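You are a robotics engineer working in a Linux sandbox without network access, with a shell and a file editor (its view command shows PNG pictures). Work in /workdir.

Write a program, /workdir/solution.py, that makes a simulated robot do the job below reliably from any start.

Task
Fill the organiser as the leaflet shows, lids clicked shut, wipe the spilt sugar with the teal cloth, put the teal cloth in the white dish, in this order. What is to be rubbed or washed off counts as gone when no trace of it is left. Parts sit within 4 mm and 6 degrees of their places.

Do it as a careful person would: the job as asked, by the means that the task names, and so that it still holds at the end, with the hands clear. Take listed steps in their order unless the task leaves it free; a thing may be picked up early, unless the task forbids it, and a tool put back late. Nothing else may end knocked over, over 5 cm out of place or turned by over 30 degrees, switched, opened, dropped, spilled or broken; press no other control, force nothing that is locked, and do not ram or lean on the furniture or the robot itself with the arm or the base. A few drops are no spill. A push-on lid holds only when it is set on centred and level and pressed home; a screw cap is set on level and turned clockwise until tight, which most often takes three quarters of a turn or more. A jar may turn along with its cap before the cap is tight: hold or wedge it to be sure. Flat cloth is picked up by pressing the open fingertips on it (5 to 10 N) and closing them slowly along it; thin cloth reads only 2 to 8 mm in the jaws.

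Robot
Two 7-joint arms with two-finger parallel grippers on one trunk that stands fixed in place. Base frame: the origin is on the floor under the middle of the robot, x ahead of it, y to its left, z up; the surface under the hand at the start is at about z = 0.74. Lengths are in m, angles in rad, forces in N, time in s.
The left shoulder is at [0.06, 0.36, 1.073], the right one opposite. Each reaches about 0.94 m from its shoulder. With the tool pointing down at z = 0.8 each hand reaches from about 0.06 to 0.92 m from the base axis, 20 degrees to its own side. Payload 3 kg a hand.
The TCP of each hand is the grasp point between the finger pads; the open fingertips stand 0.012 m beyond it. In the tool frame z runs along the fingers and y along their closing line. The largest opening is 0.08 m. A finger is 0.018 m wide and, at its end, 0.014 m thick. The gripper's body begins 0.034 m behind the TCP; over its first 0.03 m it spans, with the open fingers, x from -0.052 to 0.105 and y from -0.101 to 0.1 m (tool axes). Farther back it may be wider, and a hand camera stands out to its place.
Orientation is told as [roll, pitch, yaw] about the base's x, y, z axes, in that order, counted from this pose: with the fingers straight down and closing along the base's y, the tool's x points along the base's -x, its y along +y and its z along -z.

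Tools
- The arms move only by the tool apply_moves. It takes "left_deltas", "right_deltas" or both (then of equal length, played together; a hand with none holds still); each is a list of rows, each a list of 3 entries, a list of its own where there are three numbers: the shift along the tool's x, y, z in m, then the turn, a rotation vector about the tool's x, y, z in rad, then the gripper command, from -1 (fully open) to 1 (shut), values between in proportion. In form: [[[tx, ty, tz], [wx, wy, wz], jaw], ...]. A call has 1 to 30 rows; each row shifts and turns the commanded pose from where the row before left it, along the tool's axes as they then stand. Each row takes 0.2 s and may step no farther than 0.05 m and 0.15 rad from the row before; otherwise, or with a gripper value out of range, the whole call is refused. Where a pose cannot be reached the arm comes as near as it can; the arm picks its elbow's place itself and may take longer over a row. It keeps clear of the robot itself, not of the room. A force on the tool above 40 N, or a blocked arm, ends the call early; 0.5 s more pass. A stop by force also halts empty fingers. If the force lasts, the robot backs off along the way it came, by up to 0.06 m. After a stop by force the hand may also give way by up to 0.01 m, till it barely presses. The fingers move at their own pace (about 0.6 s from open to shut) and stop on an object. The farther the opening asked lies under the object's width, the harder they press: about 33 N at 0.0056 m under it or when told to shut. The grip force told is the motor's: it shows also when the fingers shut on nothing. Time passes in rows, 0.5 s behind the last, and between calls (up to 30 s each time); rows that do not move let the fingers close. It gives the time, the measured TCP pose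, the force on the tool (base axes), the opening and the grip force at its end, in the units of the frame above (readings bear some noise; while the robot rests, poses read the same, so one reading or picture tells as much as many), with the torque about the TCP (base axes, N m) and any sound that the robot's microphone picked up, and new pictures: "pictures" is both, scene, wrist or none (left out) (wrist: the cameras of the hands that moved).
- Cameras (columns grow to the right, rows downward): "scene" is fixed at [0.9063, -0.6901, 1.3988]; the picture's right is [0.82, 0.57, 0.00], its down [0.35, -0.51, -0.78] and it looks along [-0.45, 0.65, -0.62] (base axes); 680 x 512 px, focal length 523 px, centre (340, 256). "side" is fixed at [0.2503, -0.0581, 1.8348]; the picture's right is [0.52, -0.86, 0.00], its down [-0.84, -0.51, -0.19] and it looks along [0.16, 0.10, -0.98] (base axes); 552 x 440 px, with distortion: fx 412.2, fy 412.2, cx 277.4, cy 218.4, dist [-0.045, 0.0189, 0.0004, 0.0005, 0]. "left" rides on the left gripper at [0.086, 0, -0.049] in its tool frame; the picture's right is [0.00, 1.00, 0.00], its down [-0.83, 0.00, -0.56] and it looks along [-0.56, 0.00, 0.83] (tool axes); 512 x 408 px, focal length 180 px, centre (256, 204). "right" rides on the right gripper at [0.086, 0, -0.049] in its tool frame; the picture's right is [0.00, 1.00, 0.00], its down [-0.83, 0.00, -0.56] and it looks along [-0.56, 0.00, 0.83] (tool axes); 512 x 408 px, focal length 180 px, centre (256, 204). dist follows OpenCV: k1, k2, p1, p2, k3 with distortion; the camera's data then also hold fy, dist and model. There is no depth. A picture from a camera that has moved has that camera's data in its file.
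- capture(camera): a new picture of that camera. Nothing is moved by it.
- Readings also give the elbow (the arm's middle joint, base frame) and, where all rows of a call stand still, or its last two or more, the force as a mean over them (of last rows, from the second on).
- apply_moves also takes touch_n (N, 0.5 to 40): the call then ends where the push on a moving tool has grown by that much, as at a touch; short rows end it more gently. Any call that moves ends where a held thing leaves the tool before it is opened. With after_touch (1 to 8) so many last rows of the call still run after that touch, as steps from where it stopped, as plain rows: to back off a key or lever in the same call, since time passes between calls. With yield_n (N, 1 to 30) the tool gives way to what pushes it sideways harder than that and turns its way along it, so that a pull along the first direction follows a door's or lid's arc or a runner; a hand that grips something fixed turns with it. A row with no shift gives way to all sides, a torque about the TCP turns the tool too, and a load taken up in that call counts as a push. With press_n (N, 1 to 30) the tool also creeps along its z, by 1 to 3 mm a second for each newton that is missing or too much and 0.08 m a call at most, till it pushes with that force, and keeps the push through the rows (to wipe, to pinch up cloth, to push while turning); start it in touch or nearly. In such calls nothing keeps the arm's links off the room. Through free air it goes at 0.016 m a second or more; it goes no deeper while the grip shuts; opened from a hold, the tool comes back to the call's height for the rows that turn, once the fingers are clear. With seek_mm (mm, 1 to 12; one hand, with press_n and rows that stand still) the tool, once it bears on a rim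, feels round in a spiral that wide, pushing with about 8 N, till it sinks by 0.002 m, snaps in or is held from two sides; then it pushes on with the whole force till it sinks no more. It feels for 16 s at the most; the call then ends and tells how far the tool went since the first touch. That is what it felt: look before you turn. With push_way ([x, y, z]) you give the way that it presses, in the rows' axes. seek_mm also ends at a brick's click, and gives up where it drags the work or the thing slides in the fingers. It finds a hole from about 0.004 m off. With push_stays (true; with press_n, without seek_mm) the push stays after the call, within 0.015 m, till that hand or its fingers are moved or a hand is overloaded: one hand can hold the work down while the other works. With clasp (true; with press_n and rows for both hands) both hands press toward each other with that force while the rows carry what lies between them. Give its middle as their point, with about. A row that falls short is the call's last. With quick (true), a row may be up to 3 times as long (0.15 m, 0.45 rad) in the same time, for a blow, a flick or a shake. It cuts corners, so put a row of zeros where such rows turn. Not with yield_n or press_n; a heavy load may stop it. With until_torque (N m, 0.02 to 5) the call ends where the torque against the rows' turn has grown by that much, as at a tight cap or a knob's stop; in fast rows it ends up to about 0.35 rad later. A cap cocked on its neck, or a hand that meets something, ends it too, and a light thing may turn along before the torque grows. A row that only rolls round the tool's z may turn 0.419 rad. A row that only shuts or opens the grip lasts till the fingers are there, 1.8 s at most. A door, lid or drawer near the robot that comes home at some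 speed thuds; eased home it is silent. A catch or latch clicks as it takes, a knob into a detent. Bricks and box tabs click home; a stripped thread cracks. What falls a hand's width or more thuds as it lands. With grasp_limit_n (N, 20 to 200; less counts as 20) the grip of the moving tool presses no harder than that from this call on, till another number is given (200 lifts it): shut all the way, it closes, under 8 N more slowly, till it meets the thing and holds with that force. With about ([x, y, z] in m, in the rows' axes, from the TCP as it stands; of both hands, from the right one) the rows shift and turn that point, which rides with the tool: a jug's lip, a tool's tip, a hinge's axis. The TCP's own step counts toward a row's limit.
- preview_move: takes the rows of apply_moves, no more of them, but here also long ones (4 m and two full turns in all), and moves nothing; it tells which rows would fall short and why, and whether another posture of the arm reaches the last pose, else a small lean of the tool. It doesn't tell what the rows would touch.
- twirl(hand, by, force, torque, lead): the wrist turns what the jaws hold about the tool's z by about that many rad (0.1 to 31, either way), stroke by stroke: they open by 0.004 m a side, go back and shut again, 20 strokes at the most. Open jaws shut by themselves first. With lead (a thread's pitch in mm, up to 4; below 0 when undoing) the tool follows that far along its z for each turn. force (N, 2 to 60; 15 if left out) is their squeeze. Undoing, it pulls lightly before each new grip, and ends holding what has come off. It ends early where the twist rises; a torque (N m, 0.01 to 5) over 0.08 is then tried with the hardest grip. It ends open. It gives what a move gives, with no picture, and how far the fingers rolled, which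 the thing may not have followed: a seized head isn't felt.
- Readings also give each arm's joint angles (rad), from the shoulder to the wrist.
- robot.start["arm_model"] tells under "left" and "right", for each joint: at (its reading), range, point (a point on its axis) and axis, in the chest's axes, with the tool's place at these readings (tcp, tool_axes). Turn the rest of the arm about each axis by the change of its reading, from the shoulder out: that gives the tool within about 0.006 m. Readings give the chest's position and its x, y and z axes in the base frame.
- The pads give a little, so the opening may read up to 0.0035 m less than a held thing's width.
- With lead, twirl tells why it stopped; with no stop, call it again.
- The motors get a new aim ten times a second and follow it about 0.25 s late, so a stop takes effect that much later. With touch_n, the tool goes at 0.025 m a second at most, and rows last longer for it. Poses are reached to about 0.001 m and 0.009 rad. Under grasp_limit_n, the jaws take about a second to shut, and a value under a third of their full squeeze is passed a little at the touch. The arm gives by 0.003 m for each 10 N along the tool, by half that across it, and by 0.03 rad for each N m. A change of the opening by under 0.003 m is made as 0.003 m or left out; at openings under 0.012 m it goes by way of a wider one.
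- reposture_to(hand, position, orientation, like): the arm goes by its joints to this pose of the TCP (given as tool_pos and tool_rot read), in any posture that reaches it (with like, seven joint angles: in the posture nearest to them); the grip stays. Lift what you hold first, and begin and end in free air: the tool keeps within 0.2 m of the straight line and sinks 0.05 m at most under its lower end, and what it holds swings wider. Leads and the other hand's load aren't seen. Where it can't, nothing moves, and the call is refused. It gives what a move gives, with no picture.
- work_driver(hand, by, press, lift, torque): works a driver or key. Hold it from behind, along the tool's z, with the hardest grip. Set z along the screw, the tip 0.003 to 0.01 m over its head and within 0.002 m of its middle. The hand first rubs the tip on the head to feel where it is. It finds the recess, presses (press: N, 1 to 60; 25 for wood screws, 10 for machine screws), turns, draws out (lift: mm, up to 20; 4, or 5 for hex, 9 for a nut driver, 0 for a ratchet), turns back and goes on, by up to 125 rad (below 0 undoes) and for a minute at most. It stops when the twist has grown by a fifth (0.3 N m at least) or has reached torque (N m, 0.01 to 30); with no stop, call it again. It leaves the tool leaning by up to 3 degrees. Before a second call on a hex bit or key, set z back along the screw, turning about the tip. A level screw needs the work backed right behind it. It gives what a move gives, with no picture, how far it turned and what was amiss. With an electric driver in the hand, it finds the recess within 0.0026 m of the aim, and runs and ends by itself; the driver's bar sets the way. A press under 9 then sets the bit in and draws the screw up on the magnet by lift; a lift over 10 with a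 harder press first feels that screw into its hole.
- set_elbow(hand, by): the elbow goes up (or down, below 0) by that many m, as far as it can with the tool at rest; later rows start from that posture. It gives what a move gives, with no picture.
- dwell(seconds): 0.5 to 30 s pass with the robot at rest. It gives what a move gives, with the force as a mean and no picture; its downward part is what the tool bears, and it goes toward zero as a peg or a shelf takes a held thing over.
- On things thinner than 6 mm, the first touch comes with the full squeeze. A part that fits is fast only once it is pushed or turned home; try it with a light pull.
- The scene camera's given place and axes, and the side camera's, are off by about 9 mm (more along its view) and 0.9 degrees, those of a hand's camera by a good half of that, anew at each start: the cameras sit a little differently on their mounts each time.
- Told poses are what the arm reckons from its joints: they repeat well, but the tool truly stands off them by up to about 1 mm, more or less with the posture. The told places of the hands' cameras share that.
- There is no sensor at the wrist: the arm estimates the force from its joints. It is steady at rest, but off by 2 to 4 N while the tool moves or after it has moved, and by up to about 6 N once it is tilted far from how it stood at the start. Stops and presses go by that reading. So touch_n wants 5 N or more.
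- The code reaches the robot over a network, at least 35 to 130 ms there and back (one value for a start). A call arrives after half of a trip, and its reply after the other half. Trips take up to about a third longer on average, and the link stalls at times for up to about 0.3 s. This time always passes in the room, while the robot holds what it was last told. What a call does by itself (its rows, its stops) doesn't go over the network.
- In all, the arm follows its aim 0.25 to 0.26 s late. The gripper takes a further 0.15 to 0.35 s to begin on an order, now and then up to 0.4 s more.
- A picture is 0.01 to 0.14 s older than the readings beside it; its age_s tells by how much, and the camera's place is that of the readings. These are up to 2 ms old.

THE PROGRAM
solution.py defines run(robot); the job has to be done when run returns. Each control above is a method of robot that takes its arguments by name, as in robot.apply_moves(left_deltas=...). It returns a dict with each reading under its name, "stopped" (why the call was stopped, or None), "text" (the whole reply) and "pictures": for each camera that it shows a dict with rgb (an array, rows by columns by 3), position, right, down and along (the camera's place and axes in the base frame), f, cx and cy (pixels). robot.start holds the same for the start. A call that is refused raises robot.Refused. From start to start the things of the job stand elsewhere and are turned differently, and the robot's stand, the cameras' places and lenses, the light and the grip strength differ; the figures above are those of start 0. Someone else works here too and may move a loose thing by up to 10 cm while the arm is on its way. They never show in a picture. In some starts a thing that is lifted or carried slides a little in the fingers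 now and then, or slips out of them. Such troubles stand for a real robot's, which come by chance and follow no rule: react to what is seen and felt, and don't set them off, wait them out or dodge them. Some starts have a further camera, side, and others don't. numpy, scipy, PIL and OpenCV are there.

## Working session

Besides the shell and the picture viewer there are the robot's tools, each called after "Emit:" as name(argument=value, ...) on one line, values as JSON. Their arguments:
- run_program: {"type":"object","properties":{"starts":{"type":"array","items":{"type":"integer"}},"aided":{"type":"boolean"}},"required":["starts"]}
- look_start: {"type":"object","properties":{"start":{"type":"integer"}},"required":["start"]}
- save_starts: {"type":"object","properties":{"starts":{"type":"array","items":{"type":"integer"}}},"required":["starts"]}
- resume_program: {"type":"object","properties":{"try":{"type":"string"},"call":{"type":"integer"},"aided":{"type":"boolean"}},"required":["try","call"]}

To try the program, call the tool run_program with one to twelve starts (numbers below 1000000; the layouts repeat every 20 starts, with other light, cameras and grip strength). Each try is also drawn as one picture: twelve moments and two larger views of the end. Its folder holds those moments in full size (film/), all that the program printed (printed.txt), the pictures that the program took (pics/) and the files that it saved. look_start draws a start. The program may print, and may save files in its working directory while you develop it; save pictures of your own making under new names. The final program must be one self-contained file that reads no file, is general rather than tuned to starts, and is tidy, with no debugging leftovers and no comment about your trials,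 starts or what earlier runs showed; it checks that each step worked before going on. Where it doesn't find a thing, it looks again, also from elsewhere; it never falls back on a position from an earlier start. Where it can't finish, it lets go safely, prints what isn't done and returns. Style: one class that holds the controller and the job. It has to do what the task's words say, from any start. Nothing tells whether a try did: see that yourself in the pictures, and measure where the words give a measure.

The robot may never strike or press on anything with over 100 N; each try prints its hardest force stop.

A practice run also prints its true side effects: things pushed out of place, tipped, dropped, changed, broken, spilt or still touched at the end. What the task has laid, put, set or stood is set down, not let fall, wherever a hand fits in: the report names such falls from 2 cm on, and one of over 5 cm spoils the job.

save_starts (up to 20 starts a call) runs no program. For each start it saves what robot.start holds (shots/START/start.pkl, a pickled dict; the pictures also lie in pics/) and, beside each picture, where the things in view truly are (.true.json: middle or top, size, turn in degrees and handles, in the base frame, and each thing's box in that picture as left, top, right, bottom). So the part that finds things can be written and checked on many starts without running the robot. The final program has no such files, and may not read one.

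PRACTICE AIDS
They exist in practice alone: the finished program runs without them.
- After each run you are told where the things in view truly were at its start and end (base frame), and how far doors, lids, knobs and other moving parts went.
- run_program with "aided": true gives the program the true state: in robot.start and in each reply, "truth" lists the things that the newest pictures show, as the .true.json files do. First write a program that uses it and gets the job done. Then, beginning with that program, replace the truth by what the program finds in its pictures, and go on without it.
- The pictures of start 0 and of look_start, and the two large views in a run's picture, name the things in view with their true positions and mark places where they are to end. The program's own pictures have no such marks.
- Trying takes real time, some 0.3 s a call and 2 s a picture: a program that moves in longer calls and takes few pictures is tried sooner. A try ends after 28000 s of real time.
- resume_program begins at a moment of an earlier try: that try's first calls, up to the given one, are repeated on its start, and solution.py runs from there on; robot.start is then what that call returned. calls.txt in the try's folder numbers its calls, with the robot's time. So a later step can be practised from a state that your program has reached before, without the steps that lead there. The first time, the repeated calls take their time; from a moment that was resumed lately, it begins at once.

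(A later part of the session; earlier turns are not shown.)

Emit:
run_program(starts=[88,89,90,91,92,93,94,95], aided=true)

```text
start 88: the program ran to its end; ended at 678 s after 357 calls; force stops 0; side effects: none; picture: runs/045_start88/film.png
truly, at the start (base frame, m): tissue holder middle [0.701, 0.21, 0.755], turned 34.0 degrees; tissue pack middle [0.438, 0.121, 0.763], turned 105.0 degrees; peach flask middle [0.355, -0.231, 0.8], turned 113.0 degrees; soy sauce cruet middle [0.429, -0.009, 0.783], turned 26.0 degrees; vinegar cruet middle [0.349, 0.036, 0.783], turned 153.0 degrees; toothpick pot middle [0.351, -0.079, 0.77], turned -152.0 degrees; tissue cover middle [0.549, 0.29, 0.762], turned -97.0 degrees; toothpick cap middle [0.505, -0.331, 0.752], turned 131.0 degrees; teal cloth middle [0.378, 0.291, 0.745], its own corners [[0.324, 0.343, 0.741], [0.321, 0.337, 0.744], [0.321, 0.336, 0.746], [0.329, 0.341, 0.749]], 28% lying open; spilt sugar middle [0.395, -0.05, 0.74], turned 90.0 degrees; white dish top [0.631, -0.247, 0.743], turned 90.0 degrees; white dish middle [0.631, -0.247, 0.748], turned -90.0 degrees; leaflet middle [0.841, -0.087, 0.873], turned -92.0 degrees
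truly, at the end (base frame, m): tissue holder middle [0.605, 0.018, 0.761], turned 90.0 degrees; tissue pack middle [0.604, 0.017, 0.773], turned 90.0 degrees; peach flask middle [0.605, -0.102, 0.806], turned 113.0 degrees; soy sauce cruet middle [0.531, 0.054, 0.789], turned 26.0 degrees; vinegar cruet middle [0.53, -0.024, 0.789], turned 153.0 degrees; toothpick pot middle [0.531, -0.103, 0.777], turned -173.0 degrees; tissue cover middle [0.605, 0.018, 0.784], turned 90.0 degrees; toothpick cap middle [0.531, -0.103, 0.802], turned -138.0 degrees; teal cloth middle [0.635, -0.258, 0.753], its own corners [[0.689, -0.309, 0.745], [0.687, -0.302, 0.748], [0.687, -0.302, 0.75], [0.675, -0.304, 0.752]], 26% lying open; spilt sugar middle [0.395, -0.05, 0.74], turned 90.0 degrees; white dish top [0.631, -0.247, 0.743], turned 90.0 degrees

start 89: the program ran to its end; ended at 736 s after 388 calls; force stops 0; side effects: none; picture: runs/045_start89/film.png
truly, at the start (base frame, m): tissue holder middle [0.732, 0.208, 0.755], turned -133.0 degrees; tissue pack middle [0.465, 0.015, 0.763], turned 128.0 degrees; peach flask middle [0.53, -0.129, 0.8], turned -145.0 degrees; soy sauce cruet middle [0.562, -0.038, 0.783], turned -123.0 degrees; vinegar cruet middle [0.525, -0.415, 0.783], turned -44.0 degrees; toothpick pot middle [0.509, -0.312, 0.77], turned -90.0 degrees; tissue cover middle [0.606, 0.231, 0.762], turned -88.0 degrees; toothpick cap middle [0.427, -0.222, 0.752], turned -36.0 degrees; teal cloth middle [0.478, 0.291, 0.745], its own corners [[0.424, 0.343, 0.741], [0.421, 0.337, 0.744], [0.421, 0.336, 0.746], [0.429, 0.341, 0.749]], 28% lying open; spilt sugar middle [0.495, -0.05, 0.74], turned 90.0 degrees; white dish top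 [0.697, -0.312, 0.743], turned -148.0 degrees; white dish middle [0.697, -0.312, 0.748], turned 32.0 degrees; leaflet middle [0.932, 0.078, 0.873], turned -91.0 degrees
truly, at the end (base frame, m): tissue holder middle [0.705, 0.018, 0.761], turned -90.0 degrees; tissue pack middle [0.706, 0.019, 0.773], turned 90.0 degrees; peach flask middle [0.705, -0.102, 0.806], turned -145.0 degrees; soy sauce cruet middle [0.631, 0.054, 0.789], turned -123.0 degrees; vinegar cruet middle [0.63, -0.024, 0.789], turned -13.0 degrees; toothpick pot middle [0.631, -0.102, 0.777], turned -160.0 degrees; tissue cover middle [0.705, 0.018, 0.784], turned -90.0 degrees; toothpick cap middle [0.631, -0.102, 0.802], turned 24.0 degrees; teal cloth middle [0.694, -0.308, 0.755], its own corners [[0.628, -0.297, 0.746], [0.63, -0.298, 0.749], [0.629, -0.299, 0.752], [0.635, -0.295, 0.754]], 24% lying open; spilt sugar middle [0.495, -0.05, 0.74], turned 90.0 degrees; white dish top [0.697, -0.312, 0.743], turned -148.0 degrees

start 90: the program ran to its end; ended at 834 s after 410 calls; force stops 0; side effects: none; picture: runs/045_start90/film.png
truly, at the start (base frame, m): tissue holder middle [0.592, 0.346, 0.755], turned 142.0 degrees; tissue pack middle [0.332, 0.044, 0.763], turned -24.0 degrees; peach flask middle [0.416, -0.165, 0.8], turned 97.0 degrees; soy sauce cruet middle [0.501, -0.12, 0.783], turned 150.0 degrees; vinegar cruet middle [0.262, -0.046, 0.783], turned 57.0 degrees; toothpick pot middle [0.297, -0.13, 0.77], turned 87.0 degrees; tissue cover middle [0.396, 0.184, 0.762], turned -76.0 degrees; toothpick cap middle [0.317, -0.324, 0.752], turned -111.0 degrees; teal cloth middle [0.328, 0.341, 0.745], its own corners [[0.274, 0.393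, 0.741], [0.271, 0.387, 0.744], [0.271, 0.386, 0.746], [0.279, 0.391, 0.749]], 28% lying open; spilt sugar middle [0.345, 0.0, 0.74], turned 90.0 degrees; white dish top [0.473, -0.367, 0.743], turned -10.0 degrees; leaflet middle [0.701, -0.001, 0.873], turned -96.0 degrees; white dish middle [0.473, -0.367, 0.748], turned 170.0 degrees
truly, at the end (base frame, m): tissue holder middle [0.555, 0.068, 0.761], turned -90.0 degrees; tissue pack middle [0.556, 0.069, 0.773], turned 90.0 degrees; peach flask middle [0.553, -0.054, 0.806], turned 96.0 degrees; soy sauce cruet middle [0.479, 0.103, 0.789], turned 153.0 degrees; vinegar cruet middle [0.48, 0.024, 0.789], turned 57.0 degrees; toothpick pot middle [0.48, -0.053, 0.777], turned 64.0 degrees; tissue cover middle [0.555, 0.068, 0.784], turned 90.0 degrees; toothpick cap middle [0.48, -0.053, 0.802], turned 9.0 degrees; teal cloth middle [0.47, -0.371, 0.757], its own corners [[0.464, -0.438, 0.745], [0.457, -0.432, 0.748], [0.46, -0.433, 0.749], [0.453, -0.426, 0.752]], 22% lying open; spilt sugar middle [0.345, 0.0, 0.74], turned 90.0 degrees; white dish top [0.473, -0.367, 0.743], turned -10.0 degrees; brush comb middle [0.41, -0.815, 0.751], turned -90.0 degrees; white dish middle [0.473, -0.367, 0.748], turned 170.0 degrees

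start 91: the program ran to its end; ended at 759 s after 381 calls; force stops 0; side effects: none; picture: runs/045_start91/film.png
truly, at the start (base frame, m): tissue holder middle [0.731, 0.144, 0.755], turned 47.0 degrees; tissue pack middle [0.462, 0.072, 0.763], turned 108.0 degrees; peach flask middle [0.536, -0.177, 0.8], turned -124.0 degrees; soy sauce cruet middle [0.568, -0.001, 0.783], turned 53.0 degrees; vinegar cruet middle [0.632, -0.231, 0.783], turned -63.0 degrees; toothpick pot middle [0.482, -0.327, 0.77], turned 79.0 degrees; tissue cover middle [0.681, 0.339, 0.762], turned -69.0 degrees; toothpick cap middle [0.41, -0.2, 0.752], turned -45.0 degrees; teal cloth middle [0.478, 0.241, 0.745], its own corners [[0.424, 0.293, 0.741], [0.421, 0.287, 0.744], [0.421, 0.286, 0.746], [0.429, 0.291, 0.749]], 28% lying open; spilt sugar middle [0.495, -0.1, 0.74], turned 90.0 degrees; white dish top [0.663, -0.461, 0.743], turned 98.0 degrees; leaflet middle [0.958, 0.007, 0.873], turned -88.0 degrees; white dish middle [0.663, -0.461, 0.748], turned -82.0 degrees
truly, at the end (base frame, m): tissue holder middle [0.705, -0.031, 0.761], turned 90.0 degrees; tissue pack middle [0.705, -0.031, 0.773], turned 90.0 degrees; peach flask middle [0.704, -0.153, 0.806], turned -124.0 degrees; soy sauce cruet middle [0.63, 0.003, 0.789], turned 53.0 degrees; vinegar cruet middle [0.63, -0.074, 0.789], turned -63.0 degrees; toothpick pot middle [0.631, -0.153, 0.777], turned 140.0 degrees; tissue cover middle [0.705, -0.031, 0.784], turned -90.0 degrees; toothpick cap middle [0.631, -0.153, 0.802], turned -85.0 degrees; teal cloth middle [0.657, -0.466, 0.767], its own corners [[0.609, -0.474, 0.745], [0.61, -0.48, 0.746], [0.604, -0.493, 0.748],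 [0.603, -0.488, 0.752]], 15% lying open; spilt sugar middle [0.495, -0.1, 0.74], turned 90.0 degrees; white dish top [0.663, -0.461, 0.743], turned 98.0 degrees

start 92: the program ran to its end; ended at 665 s after 358 calls; force stops 0; side effects: none; picture: runs/045_start92/film.png
truly, at the start (base frame, m): tissue holder middle [0.792, 0.26, 0.755], turned 92.0 degrees; tissue pack middle [0.459, 0.079, 0.763], turned -76.0 degrees; peach flask middle [0.467, -0.044, 0.8], turned -146.0 degrees; soy sauce cruet middle [0.695, -0.164, 0.783], turned -39.0 degrees; vinegar cruet middle [0.397, -0.195, 0.783], turned -135.0 degrees; toothpick pot middle [0.559, -0.138, 0.77], turned 20.0 degrees; tissue cover middle [0.589, 0.34, 0.762], turned -78.0 degrees; toothpick cap middle [0.473, -0.182, 0.752], turned -87.0 degrees; teal cloth middle [0.428, 0.341, 0.745], its own corners [[0.374, 0.393, 0.741], [0.371, 0.387, 0.744], [0.371, 0.386, 0.746], [0.379, 0.391, 0.749]], 28% lying open; spilt sugar middle [0.445, 0.0, 0.74], turned 90.0 degrees; white dish top [0.519, -0.341, 0.743], turned 103.0 degrees; white dish middle [0.519, -0.341, 0.748], turned -77.0 degrees; leaflet middle [0.901, -0.035, 0.873], turned -92.0 degrees
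truly, at the end (base frame, m): tissue holder middle [0.655, 0.068, 0.761], turned 90.0 degrees; tissue pack middle [0.655, 0.067, 0.773], turned -90.0 degrees; peach flask middle [0.654, -0.053, 0.806], turned -139.0 degrees; soy sauce cruet middle [0.581, 0.103, 0.789], turned -39.0 degrees; vinegar cruet middle [0.58, 0.026, 0.789], turned -135.0 degrees; toothpick pot middle [0.58, -0.054, 0.777], turned 20.0 degrees; tissue cover middle [0.655, 0.068, 0.784], turned -90.0 degrees; toothpick cap middle [0.58, -0.054, 0.802], turned -108.0 degrees; teal cloth middle [0.53, -0.35, 0.751], its own corners [[0.567, -0.298, 0.745], [0.57, -0.293, 0.748], [0.567, -0.289, 0.75], [0.573, -0.295, 0.754]], 27% lying open; spilt sugar middle [0.445, 0.0, 0.74], turned 90.0 degrees; white dish top [0.519, -0.341, 0.743], turned 103.0 degrees

start 93: the program ran to its end; ended at 629 s after 262 calls; force stops 0; side effects: or cover on the floor; or flask on the floor; picture: runs/045_start93/film.png
truly, at the start (base frame, m): tissue holder middle [0.654, 0.168, 0.755], turned -107.0 degrees; tissue pack middle [0.615, 0.019, 0.763], turned -95.0 degrees; peach flask middle [0.464, -0.129, 0.8], turned -168.0 degrees; soy sauce cruet middle [0.52, -0.303, 0.783], turned -135.0 degrees; vinegar cruet middle [0.536, -0.034, 0.783], turned -143.0 degrees; toothpick pot middle [0.562, -0.448, 0.77], turned 0.0 degrees; tissue cover middle [0.523, 0.128, 0.762], turned 1.0 degrees; toothpick cap middle [0.714, -0.184, 0.752], turned -156.0 degrees; teal cloth middle [0.528, 0.291, 0.745], its own corners [[0.474, 0.343, 0.741], [0.472, 0.337, 0.744], [0.471, 0.335, 0.746], [0.479, 0.341, 0.749]], 28% lying open; spilt sugar middle [0.545, -0.05, 0.74],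 turned 90.0 degrees; white dish top [0.716, -0.381, 0.743], turned 68.0 degrees; white dish middle [0.716, -0.381, 0.748], turned -112.0 degrees
truly, at the end (base frame, m): tissue holder middle [0.755, 0.019, 0.761], turned -90.0 degrees; tissue pack middle [0.755, 0.018, 0.773], turned -90.0 degrees; peach flask middle [0.237, -0.236, 0.028], turned -46.0 degrees; soy sauce cruet middle [0.52, -0.303, 0.783], turned -135.0 degrees; vinegar cruet middle [0.536, -0.034, 0.783], turned -143.0 degrees; toothpick pot middle [0.562, -0.448, 0.77], turned 0.0 degrees; tissue cover middle [0.12, -0.696, 0.022], turned 73.0 degrees; toothpick cap middle [0.714, -0.184, 0.752], turned -156.0 degrees; teal cloth middle [0.528, 0.291, 0.745], its own corners [[0.474, 0.343, 0.741], [0.472, 0.337, 0.744], [0.471, 0.335, 0.746], [0.479, 0.341, 0.749]], 28% lying open; spilt sugar middle [0.545, -0.05, 0.74], turned 90.0 degrees; white dish top [0.716, -0.381, 0.743], turned 68.0 degrees
Stopped: the cover was not found.
Not done: fit the cover.
Not done: fit the flask.
Not done: fit the soy.
Not done: fit the vinegar.
Not done: fit the pot.
Not done: fit the cap.
Not done: wipe up the sugar.
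Not done: put the cloth in the dish.

start 94: the program ran to its end; ended at 422 s after 162 calls; force stops 0; side effects: none; picture: runs/045_start94/film.png
truly, at the start (base frame, m): tissue holder middle [0.693, 0.265, 0.755], turned 5.0 degrees; tissue pack middle [0.573, 0.189, 0.763], turned 81.0 degrees; peach flask middle [0.463, -0.137, 0.8], turned 103.0 degrees; soy sauce cruet middle [0.719, -0.22, 0.783], turned -29.0 degrees; vinegar cruet middle [0.506, 0.012, 0.783], turned 114.0 degrees; toothpick pot middle [0.398, -0.444, 0.77], turned -126.0 degrees; tissue cover middle [0.69, 0.133, 0.762], turned 39.0 degrees; toothpick cap middle [0.434, -0.297, 0.752], turned 129.0 degrees; teal cloth middle [0.428, 0.241, 0.745], its own corners [[0.374, 0.293, 0.741], [0.371, 0.287, 0.744], [0.371, 0.286, 0.746], [0.379, 0.291, 0.749]], 28% lying open; spilt sugar middle [0.445, -0.1, 0.74], turned 90.0 degrees; white dish top [0.569, -0.46, 0.743], turned 112.0 degrees; white dish middle [0.569, -0.46, 0.748], turned -68.0 degrees
truly, at the end (base frame, m): tissue holder middle [0.679, 0.129, 0.799], turned -42.0 degrees; tissue pack middle [0.573, 0.189, 0.763], turned 81.0 degrees; peach flask middle [0.463, -0.137, 0.8], turned 103.0 degrees; soy sauce cruet middle [0.719, -0.22, 0.783], turned -29.0 degrees; vinegar cruet middle [0.506, 0.012, 0.783], turned 114.0 degrees; toothpick pot middle [0.398, -0.444, 0.77], turned -126.0 degrees; tissue cover middle [0.691, 0.133, 0.762], turned 39.0 degrees; toothpick cap middle [0.434, -0.297, 0.752], turned 129.0 degrees; teal cloth middle [0.428, 0.241, 0.745], its own corners [[0.374, 0.293, 0.741], [0.371, 0.287, 0.744], [0.371, 0.286, 0.746], [0.379, 0.291, 0.749]], 28% lying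 open; spilt sugar middle [0.445, -0.1, 0.74], turned 90.0 degrees; white dish top [0.569, -0.46, 0.743], turned 112.0 degrees; white dish middle [0.569, -0.46, 0.748], turned -68.0 degrees
Stopped: the holder was not found.
Not done: fit the holder.
Not done: fit the pack.
Not done: fit the cover.
Not done: fit the flask.
Not done: fit the soy.
Not done: fit the vinegar.
Not done: fit the pot.
Not done: fit the cap.
Not done: wipe up the sugar.
Not done: put the cloth in the dish.

start 95: the program ran to its end; ended at 788 s after 424 calls; force stops 0; side effects: none; picture: runs/045_start95/film.png
truly, at the start (base frame, m): tissue holder middle [0.811, 0.26, 0.755], turned 86.0 degrees; tissue pack middle [0.498, 0.177, 0.763], turned 127.0 degrees; peach flask middle [0.527, -0.193, 0.8], turned -157.0 degrees; soy sauce cruet middle [0.612, -0.039, 0.783], turned 22.0 degrees; vinegar cruet middle [0.443, -0.13, 0.783], turned -37.0 degrees; toothpick pot middle [0.556, 0.037, 0.77], turned 43.0 degrees; tissue cover middle [0.62, 0.246, 0.762], turned -113.0 degrees; toothpick cap middle [0.502, -0.276, 0.752], turned 43.0 degrees; teal cloth middle [0.528, 0.391, 0.745], its own corners [[0.474, 0.443, 0.741], [0.472, 0.437, 0.744], [0.471, 0.435, 0.746], [0.479, 0.441, 0.749]], 28% lying open; spilt sugar middle [0.545, 0.05, 0.74], turned 90.0 degrees; white dish top [0.735, -0.281, 0.743], turned 106.0 degrees; white dish middle [0.735, -0.281, 0.748], turned -74.0 degrees
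truly, at the end (base frame, m): tissue holder middle [0.755, 0.118, 0.761], turned 90.0 degrees; tissue pack middle [0.755, 0.117, 0.773], turned 89.0 degrees; peach flask middle [0.755, -0.003, 0.806], turned -137.0 degrees; soy sauce cruet middle [0.68, 0.152, 0.789], turned 22.0 degrees; vinegar cruet middle [0.679, 0.075, 0.789], turned -50.0 degrees; toothpick pot middle [0.681, -0.003, 0.776], turned 23.0 degrees; tissue cover middle [0.755, 0.118, 0.784], turned -90.0 degrees; toothpick cap middle [0.681, -0.003, 0.802], turned -177.0 degrees; teal cloth middle [0.733, -0.288, 0.763], its own corners [[0.685, -0.316, 0.745], [0.688, -0.319, 0.748], [0.685, -0.323, 0.751], [0.685, -0.315, 0.753]], 18% lying open; spilt sugar middle [0.545, 0.05, 0.74], turned 90.0 degrees; white dish top [0.736, -0.281, 0.743], turned 106.0 degrees
```

```bash
cd /workdir; python an3.py 045
```

```text
== 045_start88  
   pack: INJ moving@79/25 
   cover: INJ harsh@130/37 found cover 0.92 True err[-0.8 0.4 -8.6][0.6] tilt 179/168@139/41 found cover 0.93 True err[-0.9 0.4 -8.5][0.7] tilt 179/168@147/45 RELAY@147/45
== 045_start89  
   pack: INJ moving@76/25 pack t89@87/29 RELAY@88/29 slid[27.9 0.7 38.1]@123/38 set_down!@123/38 
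   cover: INJ moving@168/50
== 045_start90  
   holder: approach!@50/19 
   pack: INJ moving@100/35 pack t10@109/39 
   cover: INJ harsh@149/47 cover t179@162/51 cover t179@174/55 RELAY@177/55 RELAY@197/60 
   pot: slid[-2.1 -0.0 4.1]@312/89
== 045_start91  
   pack: INJ harsh@78/25 slid[-0.9 -0.7 4.0]@102/33 
   cover: INJ harsh@123/37 found cover 0.27 FAIL err[-5.9 63.6 -35.2][-90.0] tilt 0/18@134/41 cover t18@154/49 cover t18@164/53
== 045_start92  
   pack: INJ moving@76/25 
   cover: INJ moving@117/37 cover t26@126/41 
   flask: LEFT THE TOOL@164/49 
   cap: LEFT THE TOOL@263/76 
   cloth: LEFT THE TOOL@327/97
== 045_start93 Stopped: the cover was not found. Not done: fit the cover. Not done: fit the fla 
   holder: INJ harsh@60/20 holder t11@72/24 
   cover: approach!@114/36 INJ moving@145/47 cover t20@154/51 grasp!@167/53 found cover 0.15 FAIL err[0.4 85.9 -215.1][-53.2] tilt 20/50@178/57 found cover 0.10 FAIL err[508.4 768.9 748.9][7.8] tilt 20/180@198/65 found cover 0.19 FAIL err[508.4 768.9 748.9][7.8] tilt 20/180@206/69 found cover 0.18 FAIL err[508.4 768.9 748.9][7.8] tilt 20/180@223/77 found cover 0.12 FAIL err[508.4 768.9 748.9][7.8] tilt 20/180@231/81 found cover 0.10 FAIL err[508.4 768.9 748.9][7.8] tilt 20/180@251/89 found cover 0.18 FAIL err[508.4 768.9 748.9][7.8] tilt 20/180@259/93 END ['cap', 'cloth', 'cover', 'flask', 'pot', 'soy', 'sugar', 'vinegar'] rss 316@262/93
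== 045_start94 Stopped: the holder was not found. Not done: fit the holder. Not done: fit the p 
   holder: approach!@49/19 INJ moving@71/26 found holder 0.1 FAIL err[-2.2 -22.3 -44.3][42.0]@80/30 found holder 0.3 True err[-339.6 -706.9 134.0][-50.1] tilt 172/0@98/38 found holder 0.0 FAIL err[-339.6 -706.9 134.0][-50.1] tilt 172/0@107/42 found holder 0.3 True err[-341.1 -733.9 127.9][-52.9] tilt 161/0@124/50 found holder 0.0 FAIL err[-341.1 -733.9 127.9][-52.9] tilt 161/0@133/54 found holder 0.3 True err[-337.0 -671.8 145.3][-34.0] tilt 136/0@151/62 found holder 0.0 FAIL err[-337.0 -671.8 145.3][-34.0] tilt 136/0@161/66 END ['cap', 'cloth', 'cover', 'flask', 'holder', 'pack', 'pot', 'soy', 'sugar', 'vinegar'] rss 316@162/66
== 045_start95  
   holder: LEFT THE TOOL@55/20 INJ moving@58/20 
   pack: INJ moving@101/32 pack t90@110/36 RELAY@110/36 slid[8.7 0.0 -0.5]@123/40 slid[33.2 -0.6 33.6]@141/45 set_down!@141/45 
   vinegar: LEFT THE TOOL@249/72 
   cap: release!@315/91
```

View /workdir/runs/045_start93/film.png

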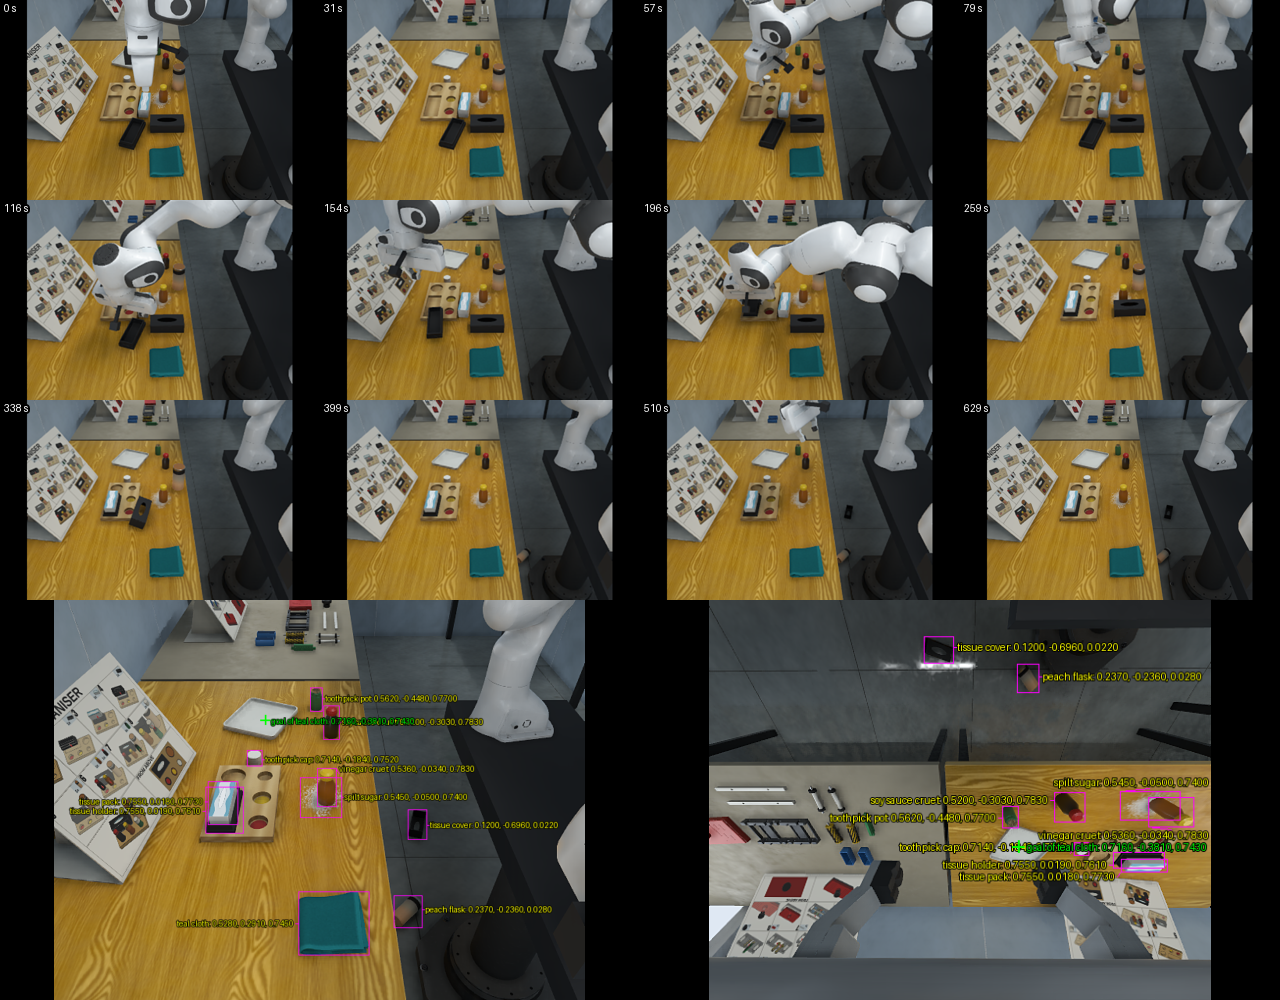

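```bash
cd /workdir && awk '/^ *#154 /,/^ *#181 /' runs/045_start93/log.txt | cut -c1-260
```

```text
   #154 pic 51 left
    found cover 0.88 next 0.00 [628.8 71.6 770.4]
   < recognise cover True err[-0.2 -1.4 -0.6][-0.4] tilt 20/21 cpu 7.1
  < look_closely  True  cpu 7.7
 < locate  None  cpu 7.7
< bring_on  None RESULT err[124.3 -55.3 12.8][9.1] tilt 0/21 cpu 8.4
> bring_on cover
  #155  left=30 t 338.3 [338.3 578.9 1099.8] [0.0 0.1 0.5] F [0.0 -0.8 0.7] w 0.0 q3 -0.41  
  #156  left=1 t 339.1 [338.4 578.7 1099.8] [0.0 0.1 0.5] F [-0.3 -0.8 0.7] w 0.0 q3 -0.41  
 < choose list32 plan(('cover', 'right', 4) seat c1.4 81/-0>90/0 [753.3 17.7 792.0])  cpu 0.1
 > approach plan(('cover', 'right', 4) seat c1.4 81/-0>90/0 [753.3 17.7 792.0])
  #159  right=30 t 346.6 [607.9 27.5 926.2] [-19.0 0.0 75.4] F [-0.6 -0.1 -0.1] w 0.08 q3 0.90  
  #160  right=5 t 348.2 [626.4 71.0 906.8] [-20.6 0.2 80.4] F [-0.4 0.4 2.4] w 0.08 q3 0.84  
  #161 pic 52 right
  fit approach cover ev 0.88 moved [-0.4 1.2 0.2] err[-0.6 0.1 -0.4][-0.3] tilt 21/21
  fit approach cover ev 0.88 moved [-0.4 1.2 0.2] err[-0.6 0.1 -0.5][-0.3] tilt 21/21
  #162  right=3 t 349.6 [625.1 74.4 826.7] [-20.4 0.4 80.8] F [-0.2 -1.0 1.4] w 0.08 q3 0.76  
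  #163 pic 53 right
  fit approach cover ev 0.96 moved [-0.0 -0.1 0.4] err[-0.5 -0.2 -0.0][-0.2] tilt 20/21
  fit approach cover ev 0.96 moved [-0.1 -0.1 0.3] err[-0.6 -0.1 -0.1][-0.2] tilt 20/21
  MOVED cover [0.629, 0.073, 0.771] [0.617, 0.074, 0.769] 90
  #165  touch_n=7 right=11 t 353.2 [626.3 74.1 778.4] [-20.4 0.4 80.8] F [0.9 0.1 1.6] w 0.08 q3 0.69  
 < approach  True  cpu 0.3
 > grasp plan(('cover', 'right', 4) seat c1.4 81/-0>90/0 [753.3 17.7 792.0])
  MOVED cover [0.617, 0.074, 0.769] [0.621, 0.073, 0.769] 90
  #166  grasp_limit_n=40 right=1 t 355.1 [624.6 74.0 780.1] [-20.2 0.4 81.0] F [-7.3 -2.2 4.0] w 0.029 q3 0.69  
  MOVED cover [0.621, 0.073, 0.769] [0.601, 0.078, 0.769] 90
  #167  right=1 t 357.1 [626.8 75.7 788.1] [-19.8 0.1 80.9] F [2.3 2.3 14.0] w 0.079 q3 0.70  
 < grasp  FAIL  cpu 0.0
 > let_go
 < let_go  None  cpu 0.0
 > locate cover
  > look_closely cover 0.52
   MOVED flask [0.464, -0.129, 0.8] [0.237, -0.236, 0.028] 90
   MOVED cover [0.601, 0.078, 0.769] [0.398, -0.39, 1.011] 43
   #168  right=30 t 364.5 [400.2 -436.0 1035.0] [-5.1 -0.6 17.6] F [0.8 -0.3 -0.2] w 0.08 q3 0.47  ['heard: thud']
   MOVED cover [0.398, -0.39, 1.011] [0.35, -0.533, 1.073] 40
   #169  right=10 t 367.1 [337.6 -578.3 1093.9] [-0.6 -0.4 0.0] F [-0.5 0.3 -0.1] w 0.08 q3 0.21  
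   MOVED cover [0.35, -0.533, 1.073] [0.575, 0.094, 0.998] 43
   #170  right=30 t 373.8 [537.7 67.3 1018.5] [-0.2 2.6 -38.8] F [-0.5 -2.9 0.7] w 0.08 q3 1.92  
   MOVED cover [0.575, 0.094, 0.998] [0.598, 0.161, 0.987] 44
   #171  right=6 t 375.5 [558.9 137.2 1007.7] [0.1 3.0 -42.7] F [-0.9 -1.2 0.3] w 0.08 q3 2.03  
   #172 pic 54 right
   MOVED cover [0.598, 0.161, 0.987] [0.576, 0.054, 0.966] 59
   #173  right=13 t 378.9 [575.6 12.8 993.4] [-0.1 31.4 8.4] F [1.2 -2.8 -0.5] w 0.08 q3 2.25  
   #174 pic 55 right
   MOVED cover [0.576, 0.054, 0.966] [0.551, 0.035, 0.986] 51
   #175  right=12 t 382.1 [573.6 -2.9 1007.3] [-0.2 3.0 54.5] F [0.9 -0.3 0.5] w 0.08 q3 2.15  
   #176 pic 56 right
   MOVED cover [0.551, 0.035, 0.986] [0.628, -0.013, 0.986] 50
   #177  right=13 t 385.5 [672.9 -9.7 1006.9] [0.0 2.6 117.5] F [-0.9 -1.9 -0.9] w 0.08 q3 2.41  
   #178 pic 57 right
    found cover 0.15 next 0.00 [756.4 18.3 744.1]
   < recognise cover FAIL err[0.4 85.9 -215.1][-53.2] tilt 20/50 cpu 7.0
  < look_closely  FAIL  cpu 7.7
  MOVED cover [0.628, -0.013, 0.986] [0.358, -0.538, 1.079] 47
  #179  right=30 t 399.3 [340.4 -580.6 1100.2] [0.1 -0.2 0.1] F [-0.2 -0.6 -0.6] w 0.08 q3 2.24  
  #180  right=2 t 400.3 [340.5 -580.5 1100.0] [0.0 -0.1 0.2] F [-0.2 -0.5 -0.5] w 0.08 q3 2.24  
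  MOVED cover [0.358, -0.538, 1.079] [0.12, -0.696, 0.022] 180
  #181 reposture_to hand=right position=3 orientation=3 like=7 t 406.8 [340.7 -579.9 1100.5] [-0.1 0.2 0.1] F [0.7 -0.9 0.5] w 0.08 q3 -0.02  ['heard: thud']
```

```bash
cd /workdir && awk '/^ *#(60|70) /,/^ *#100 /' runs/045_start94/log.txt | cut -c1-220 | grep -v "pic " | head -50
```

```text
  #60  left=14 t 147.5 [714.1 314.1 876.9] [-0.5 0.6 6.0] F [1.0 -0.2 0.3] w 0.0749 q3 -0.31  
  fit approach holder ev 0.85 moved [-0.2 0.2 0.0] err[0.4 1.5 0.2][-0.4]
  fit approach holder ev 0.84 moved [-0.2 0.2 0.0] err[0.4 1.5 0.2][-0.4]
  #62  left=4 t 149.2 [713.4 313.7 797.0] [-0.5 0.7 5.5] F [1.4 -0.1 0.6] w 0.0749 q3 -0.26  
  fit approach holder ev 0.88 moved [0.1 -0.2 0.0] err[0.5 1.3 0.2][-0.3]
  fit approach holder ev 0.88 moved [0.1 -0.2 0.0] err[0.5 1.3 0.2][-0.3]
  #65  touch_n=7 left=8 t 152.1 [713.4 313.3 771.5] [-0.5 0.7 5.5] F [2.8 0.0 -0.2] w 0.0749 q3 -0.27  
 < approach  True  cpu 0.4
 > grasp plan(('holder', 'left', 6) seat c0.2 6/1>-90/0 [654.1 -31.4 777.5])
  #66  grasp_limit_n=40 left=1 t 153.8 [713.3 313.3 771.5] [-0.7 0.4 5.9] F [1.0 -0.8 -0.4] w 0.0502 q3 -0.27  
  fit grasp holder ev 0.79 moved [0.3 0.2 -0.6] err[0.4 1.5 -0.4][-0.1]
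 < grasp  True  cpu 0.2
 > set_down . 0.011999999999999999
  #68  left=12 t 157.7 [676.8 106.1 832.6] [-0.2 0.3 -51.9] F [1.0 0.2 -0.3] w 0.0799 q3 -0.07  
  #69 dwell seconds=1.0 t 159.3 [676.8 106.2 832.6] [-0.2 0.3 -51.9] F [1.0 0.2 -0.3] w 0.0799 q3 -0.07  
  #70  left=6 t 161.1 [676.7 106.8 922.6] [-0.2 0.3 -51.9] F [-0.2 -0.8 -0.2] w 0.0799 q3 -0.07  
  #71  left=1 t 162.9 [676.8 106.7 922.6] [-0.2 0.3 -51.9] F [0.1 -0.8 -0.2] w 0.0 q3 -0.07  
  INJECT holder moving at [676.8 106.7 922.6]
  #72  left=4 t 164.3 [676.7 106.6 979.8] [-0.2 0.3 -51.9] F [1.5 0.3 0.6] w 0.0 q3 -0.06  
 < set_down  FAIL  cpu 0.1
 > let_go
 < let_go  None  cpu 0.0
 > locate holder
  > look_closely holder 0.52
   #73  left=12 t 167.4 [697.5 198.1 1006.7] [0.2 2.8 -102.4] F [0.8 -0.8 -0.3] w 0.0 q3 -0.03  
   #75  left=13 t 170.8 [658.2 96.1 992.7] [0.0 31.7 -50.9] F [-1.4 0.4 0.1] w 0.0 q3 -0.14  
   #77  left=12 t 174.1 [584.2 115.9 1007.8] [-0.3 3.2 -5.4] F [0.7 -0.5 0.3] w 0.0 q3 -0.19  
   #79  left=13 t 177.6 [626.8 27.2 1006.5] [-0.3 2.3 58.0] F [1.9 0.2 0.6] w 0.0 q3 -0.29  
    found holder 0.16 next 0.00 [720.2 108.8 770.6]
   < recognise holder FAIL err[-2.2 -22.3 -44.3][42.0] cpu 9.8
  < look_closely  FAIL  cpu 10.5
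  #81  left=18 t 191.9 [467.9 300.5 1063.2] [-0.2 31.9 0.1] F [1.0 1.8 -0.5] w 0.0 q3 -0.36  
  #83  left=13 t 195.4 [655.5 279.2 1067.9] [-0.1 25.7 -0.3] F [0.7 1.1 -0.3] w 0.0 q3 -0.39  
  #85  left=11 t 198.5 [586.7 180.2 1120.6] [0.1 0.1 0.1] F [2.6 0.0 0.6] w 0.0 q3 -0.31  
  #87  left=13 t 201.9 [526.3 0.0 1068.5] [-0.1 25.7 0.0] F [2.3 1.6 -0.6] w 0.0 q3 -0.16  
  #89  left=30 t 208.9 [340.7 580.1 1100.4] [-0.1 0.1 -0.1] F [1.3 0.8 -0.3] w 0.0 q3 -0.72  
  #90 reposture_to hand=left position=3 orientation=3 like=7 t 211.0 [340.0 580.0 1099.8] [0.3 0.1 -0.2] F [2.0 -0.4 1.3] w 0.0 q3 -0.02  
  #91  right=18 t 215.3 [468.0 -299.6 1065.1] [0.2 31.4 0.2] F [1.4 -0.8 0.6] w 0.0799 q3 0.81  
  #93  right=13 t 218.7 [655.4 -281.2 1067.8] [0.0 25.6 -0.2] F [0.8 0.0 -0.6] w 0.0799 q3 0.76  
  #95  right=11 t 221.8 [586.1 -179.9 1120.8] [0.0 0.0 0.2] F [1.2 0.7 -0.4] w 0.0799 q3 0.90  
  #97  right=13 t 225.3 [526.1 0.4 1068.5] [0.1 25.8 -0.2] F [1.0 0.8 0.1] w 0.0799 q3 0.95  
   found holder 0.30 next 0.00 [339.4 -577.9 933.0]
  < recognise holder True err[-339.6 -706.9 134.0][-50.1] tilt 172/0 cpu 10.7
  > look_closely holder 0.35
   #99  right=30 t 243.1 [341.3 -579.7 1101.6] [-0.2 -0.1 0.0] F [0.6 1.7 -0.8] w 0.0799 q3 0.16  
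   #100  right=20 t 247.8 [383.4 -495.4 1006.6] [0.1 2.7 -118.0] F [1.6 -0.1 0.8] w 0.0799 q3 0.73  
```

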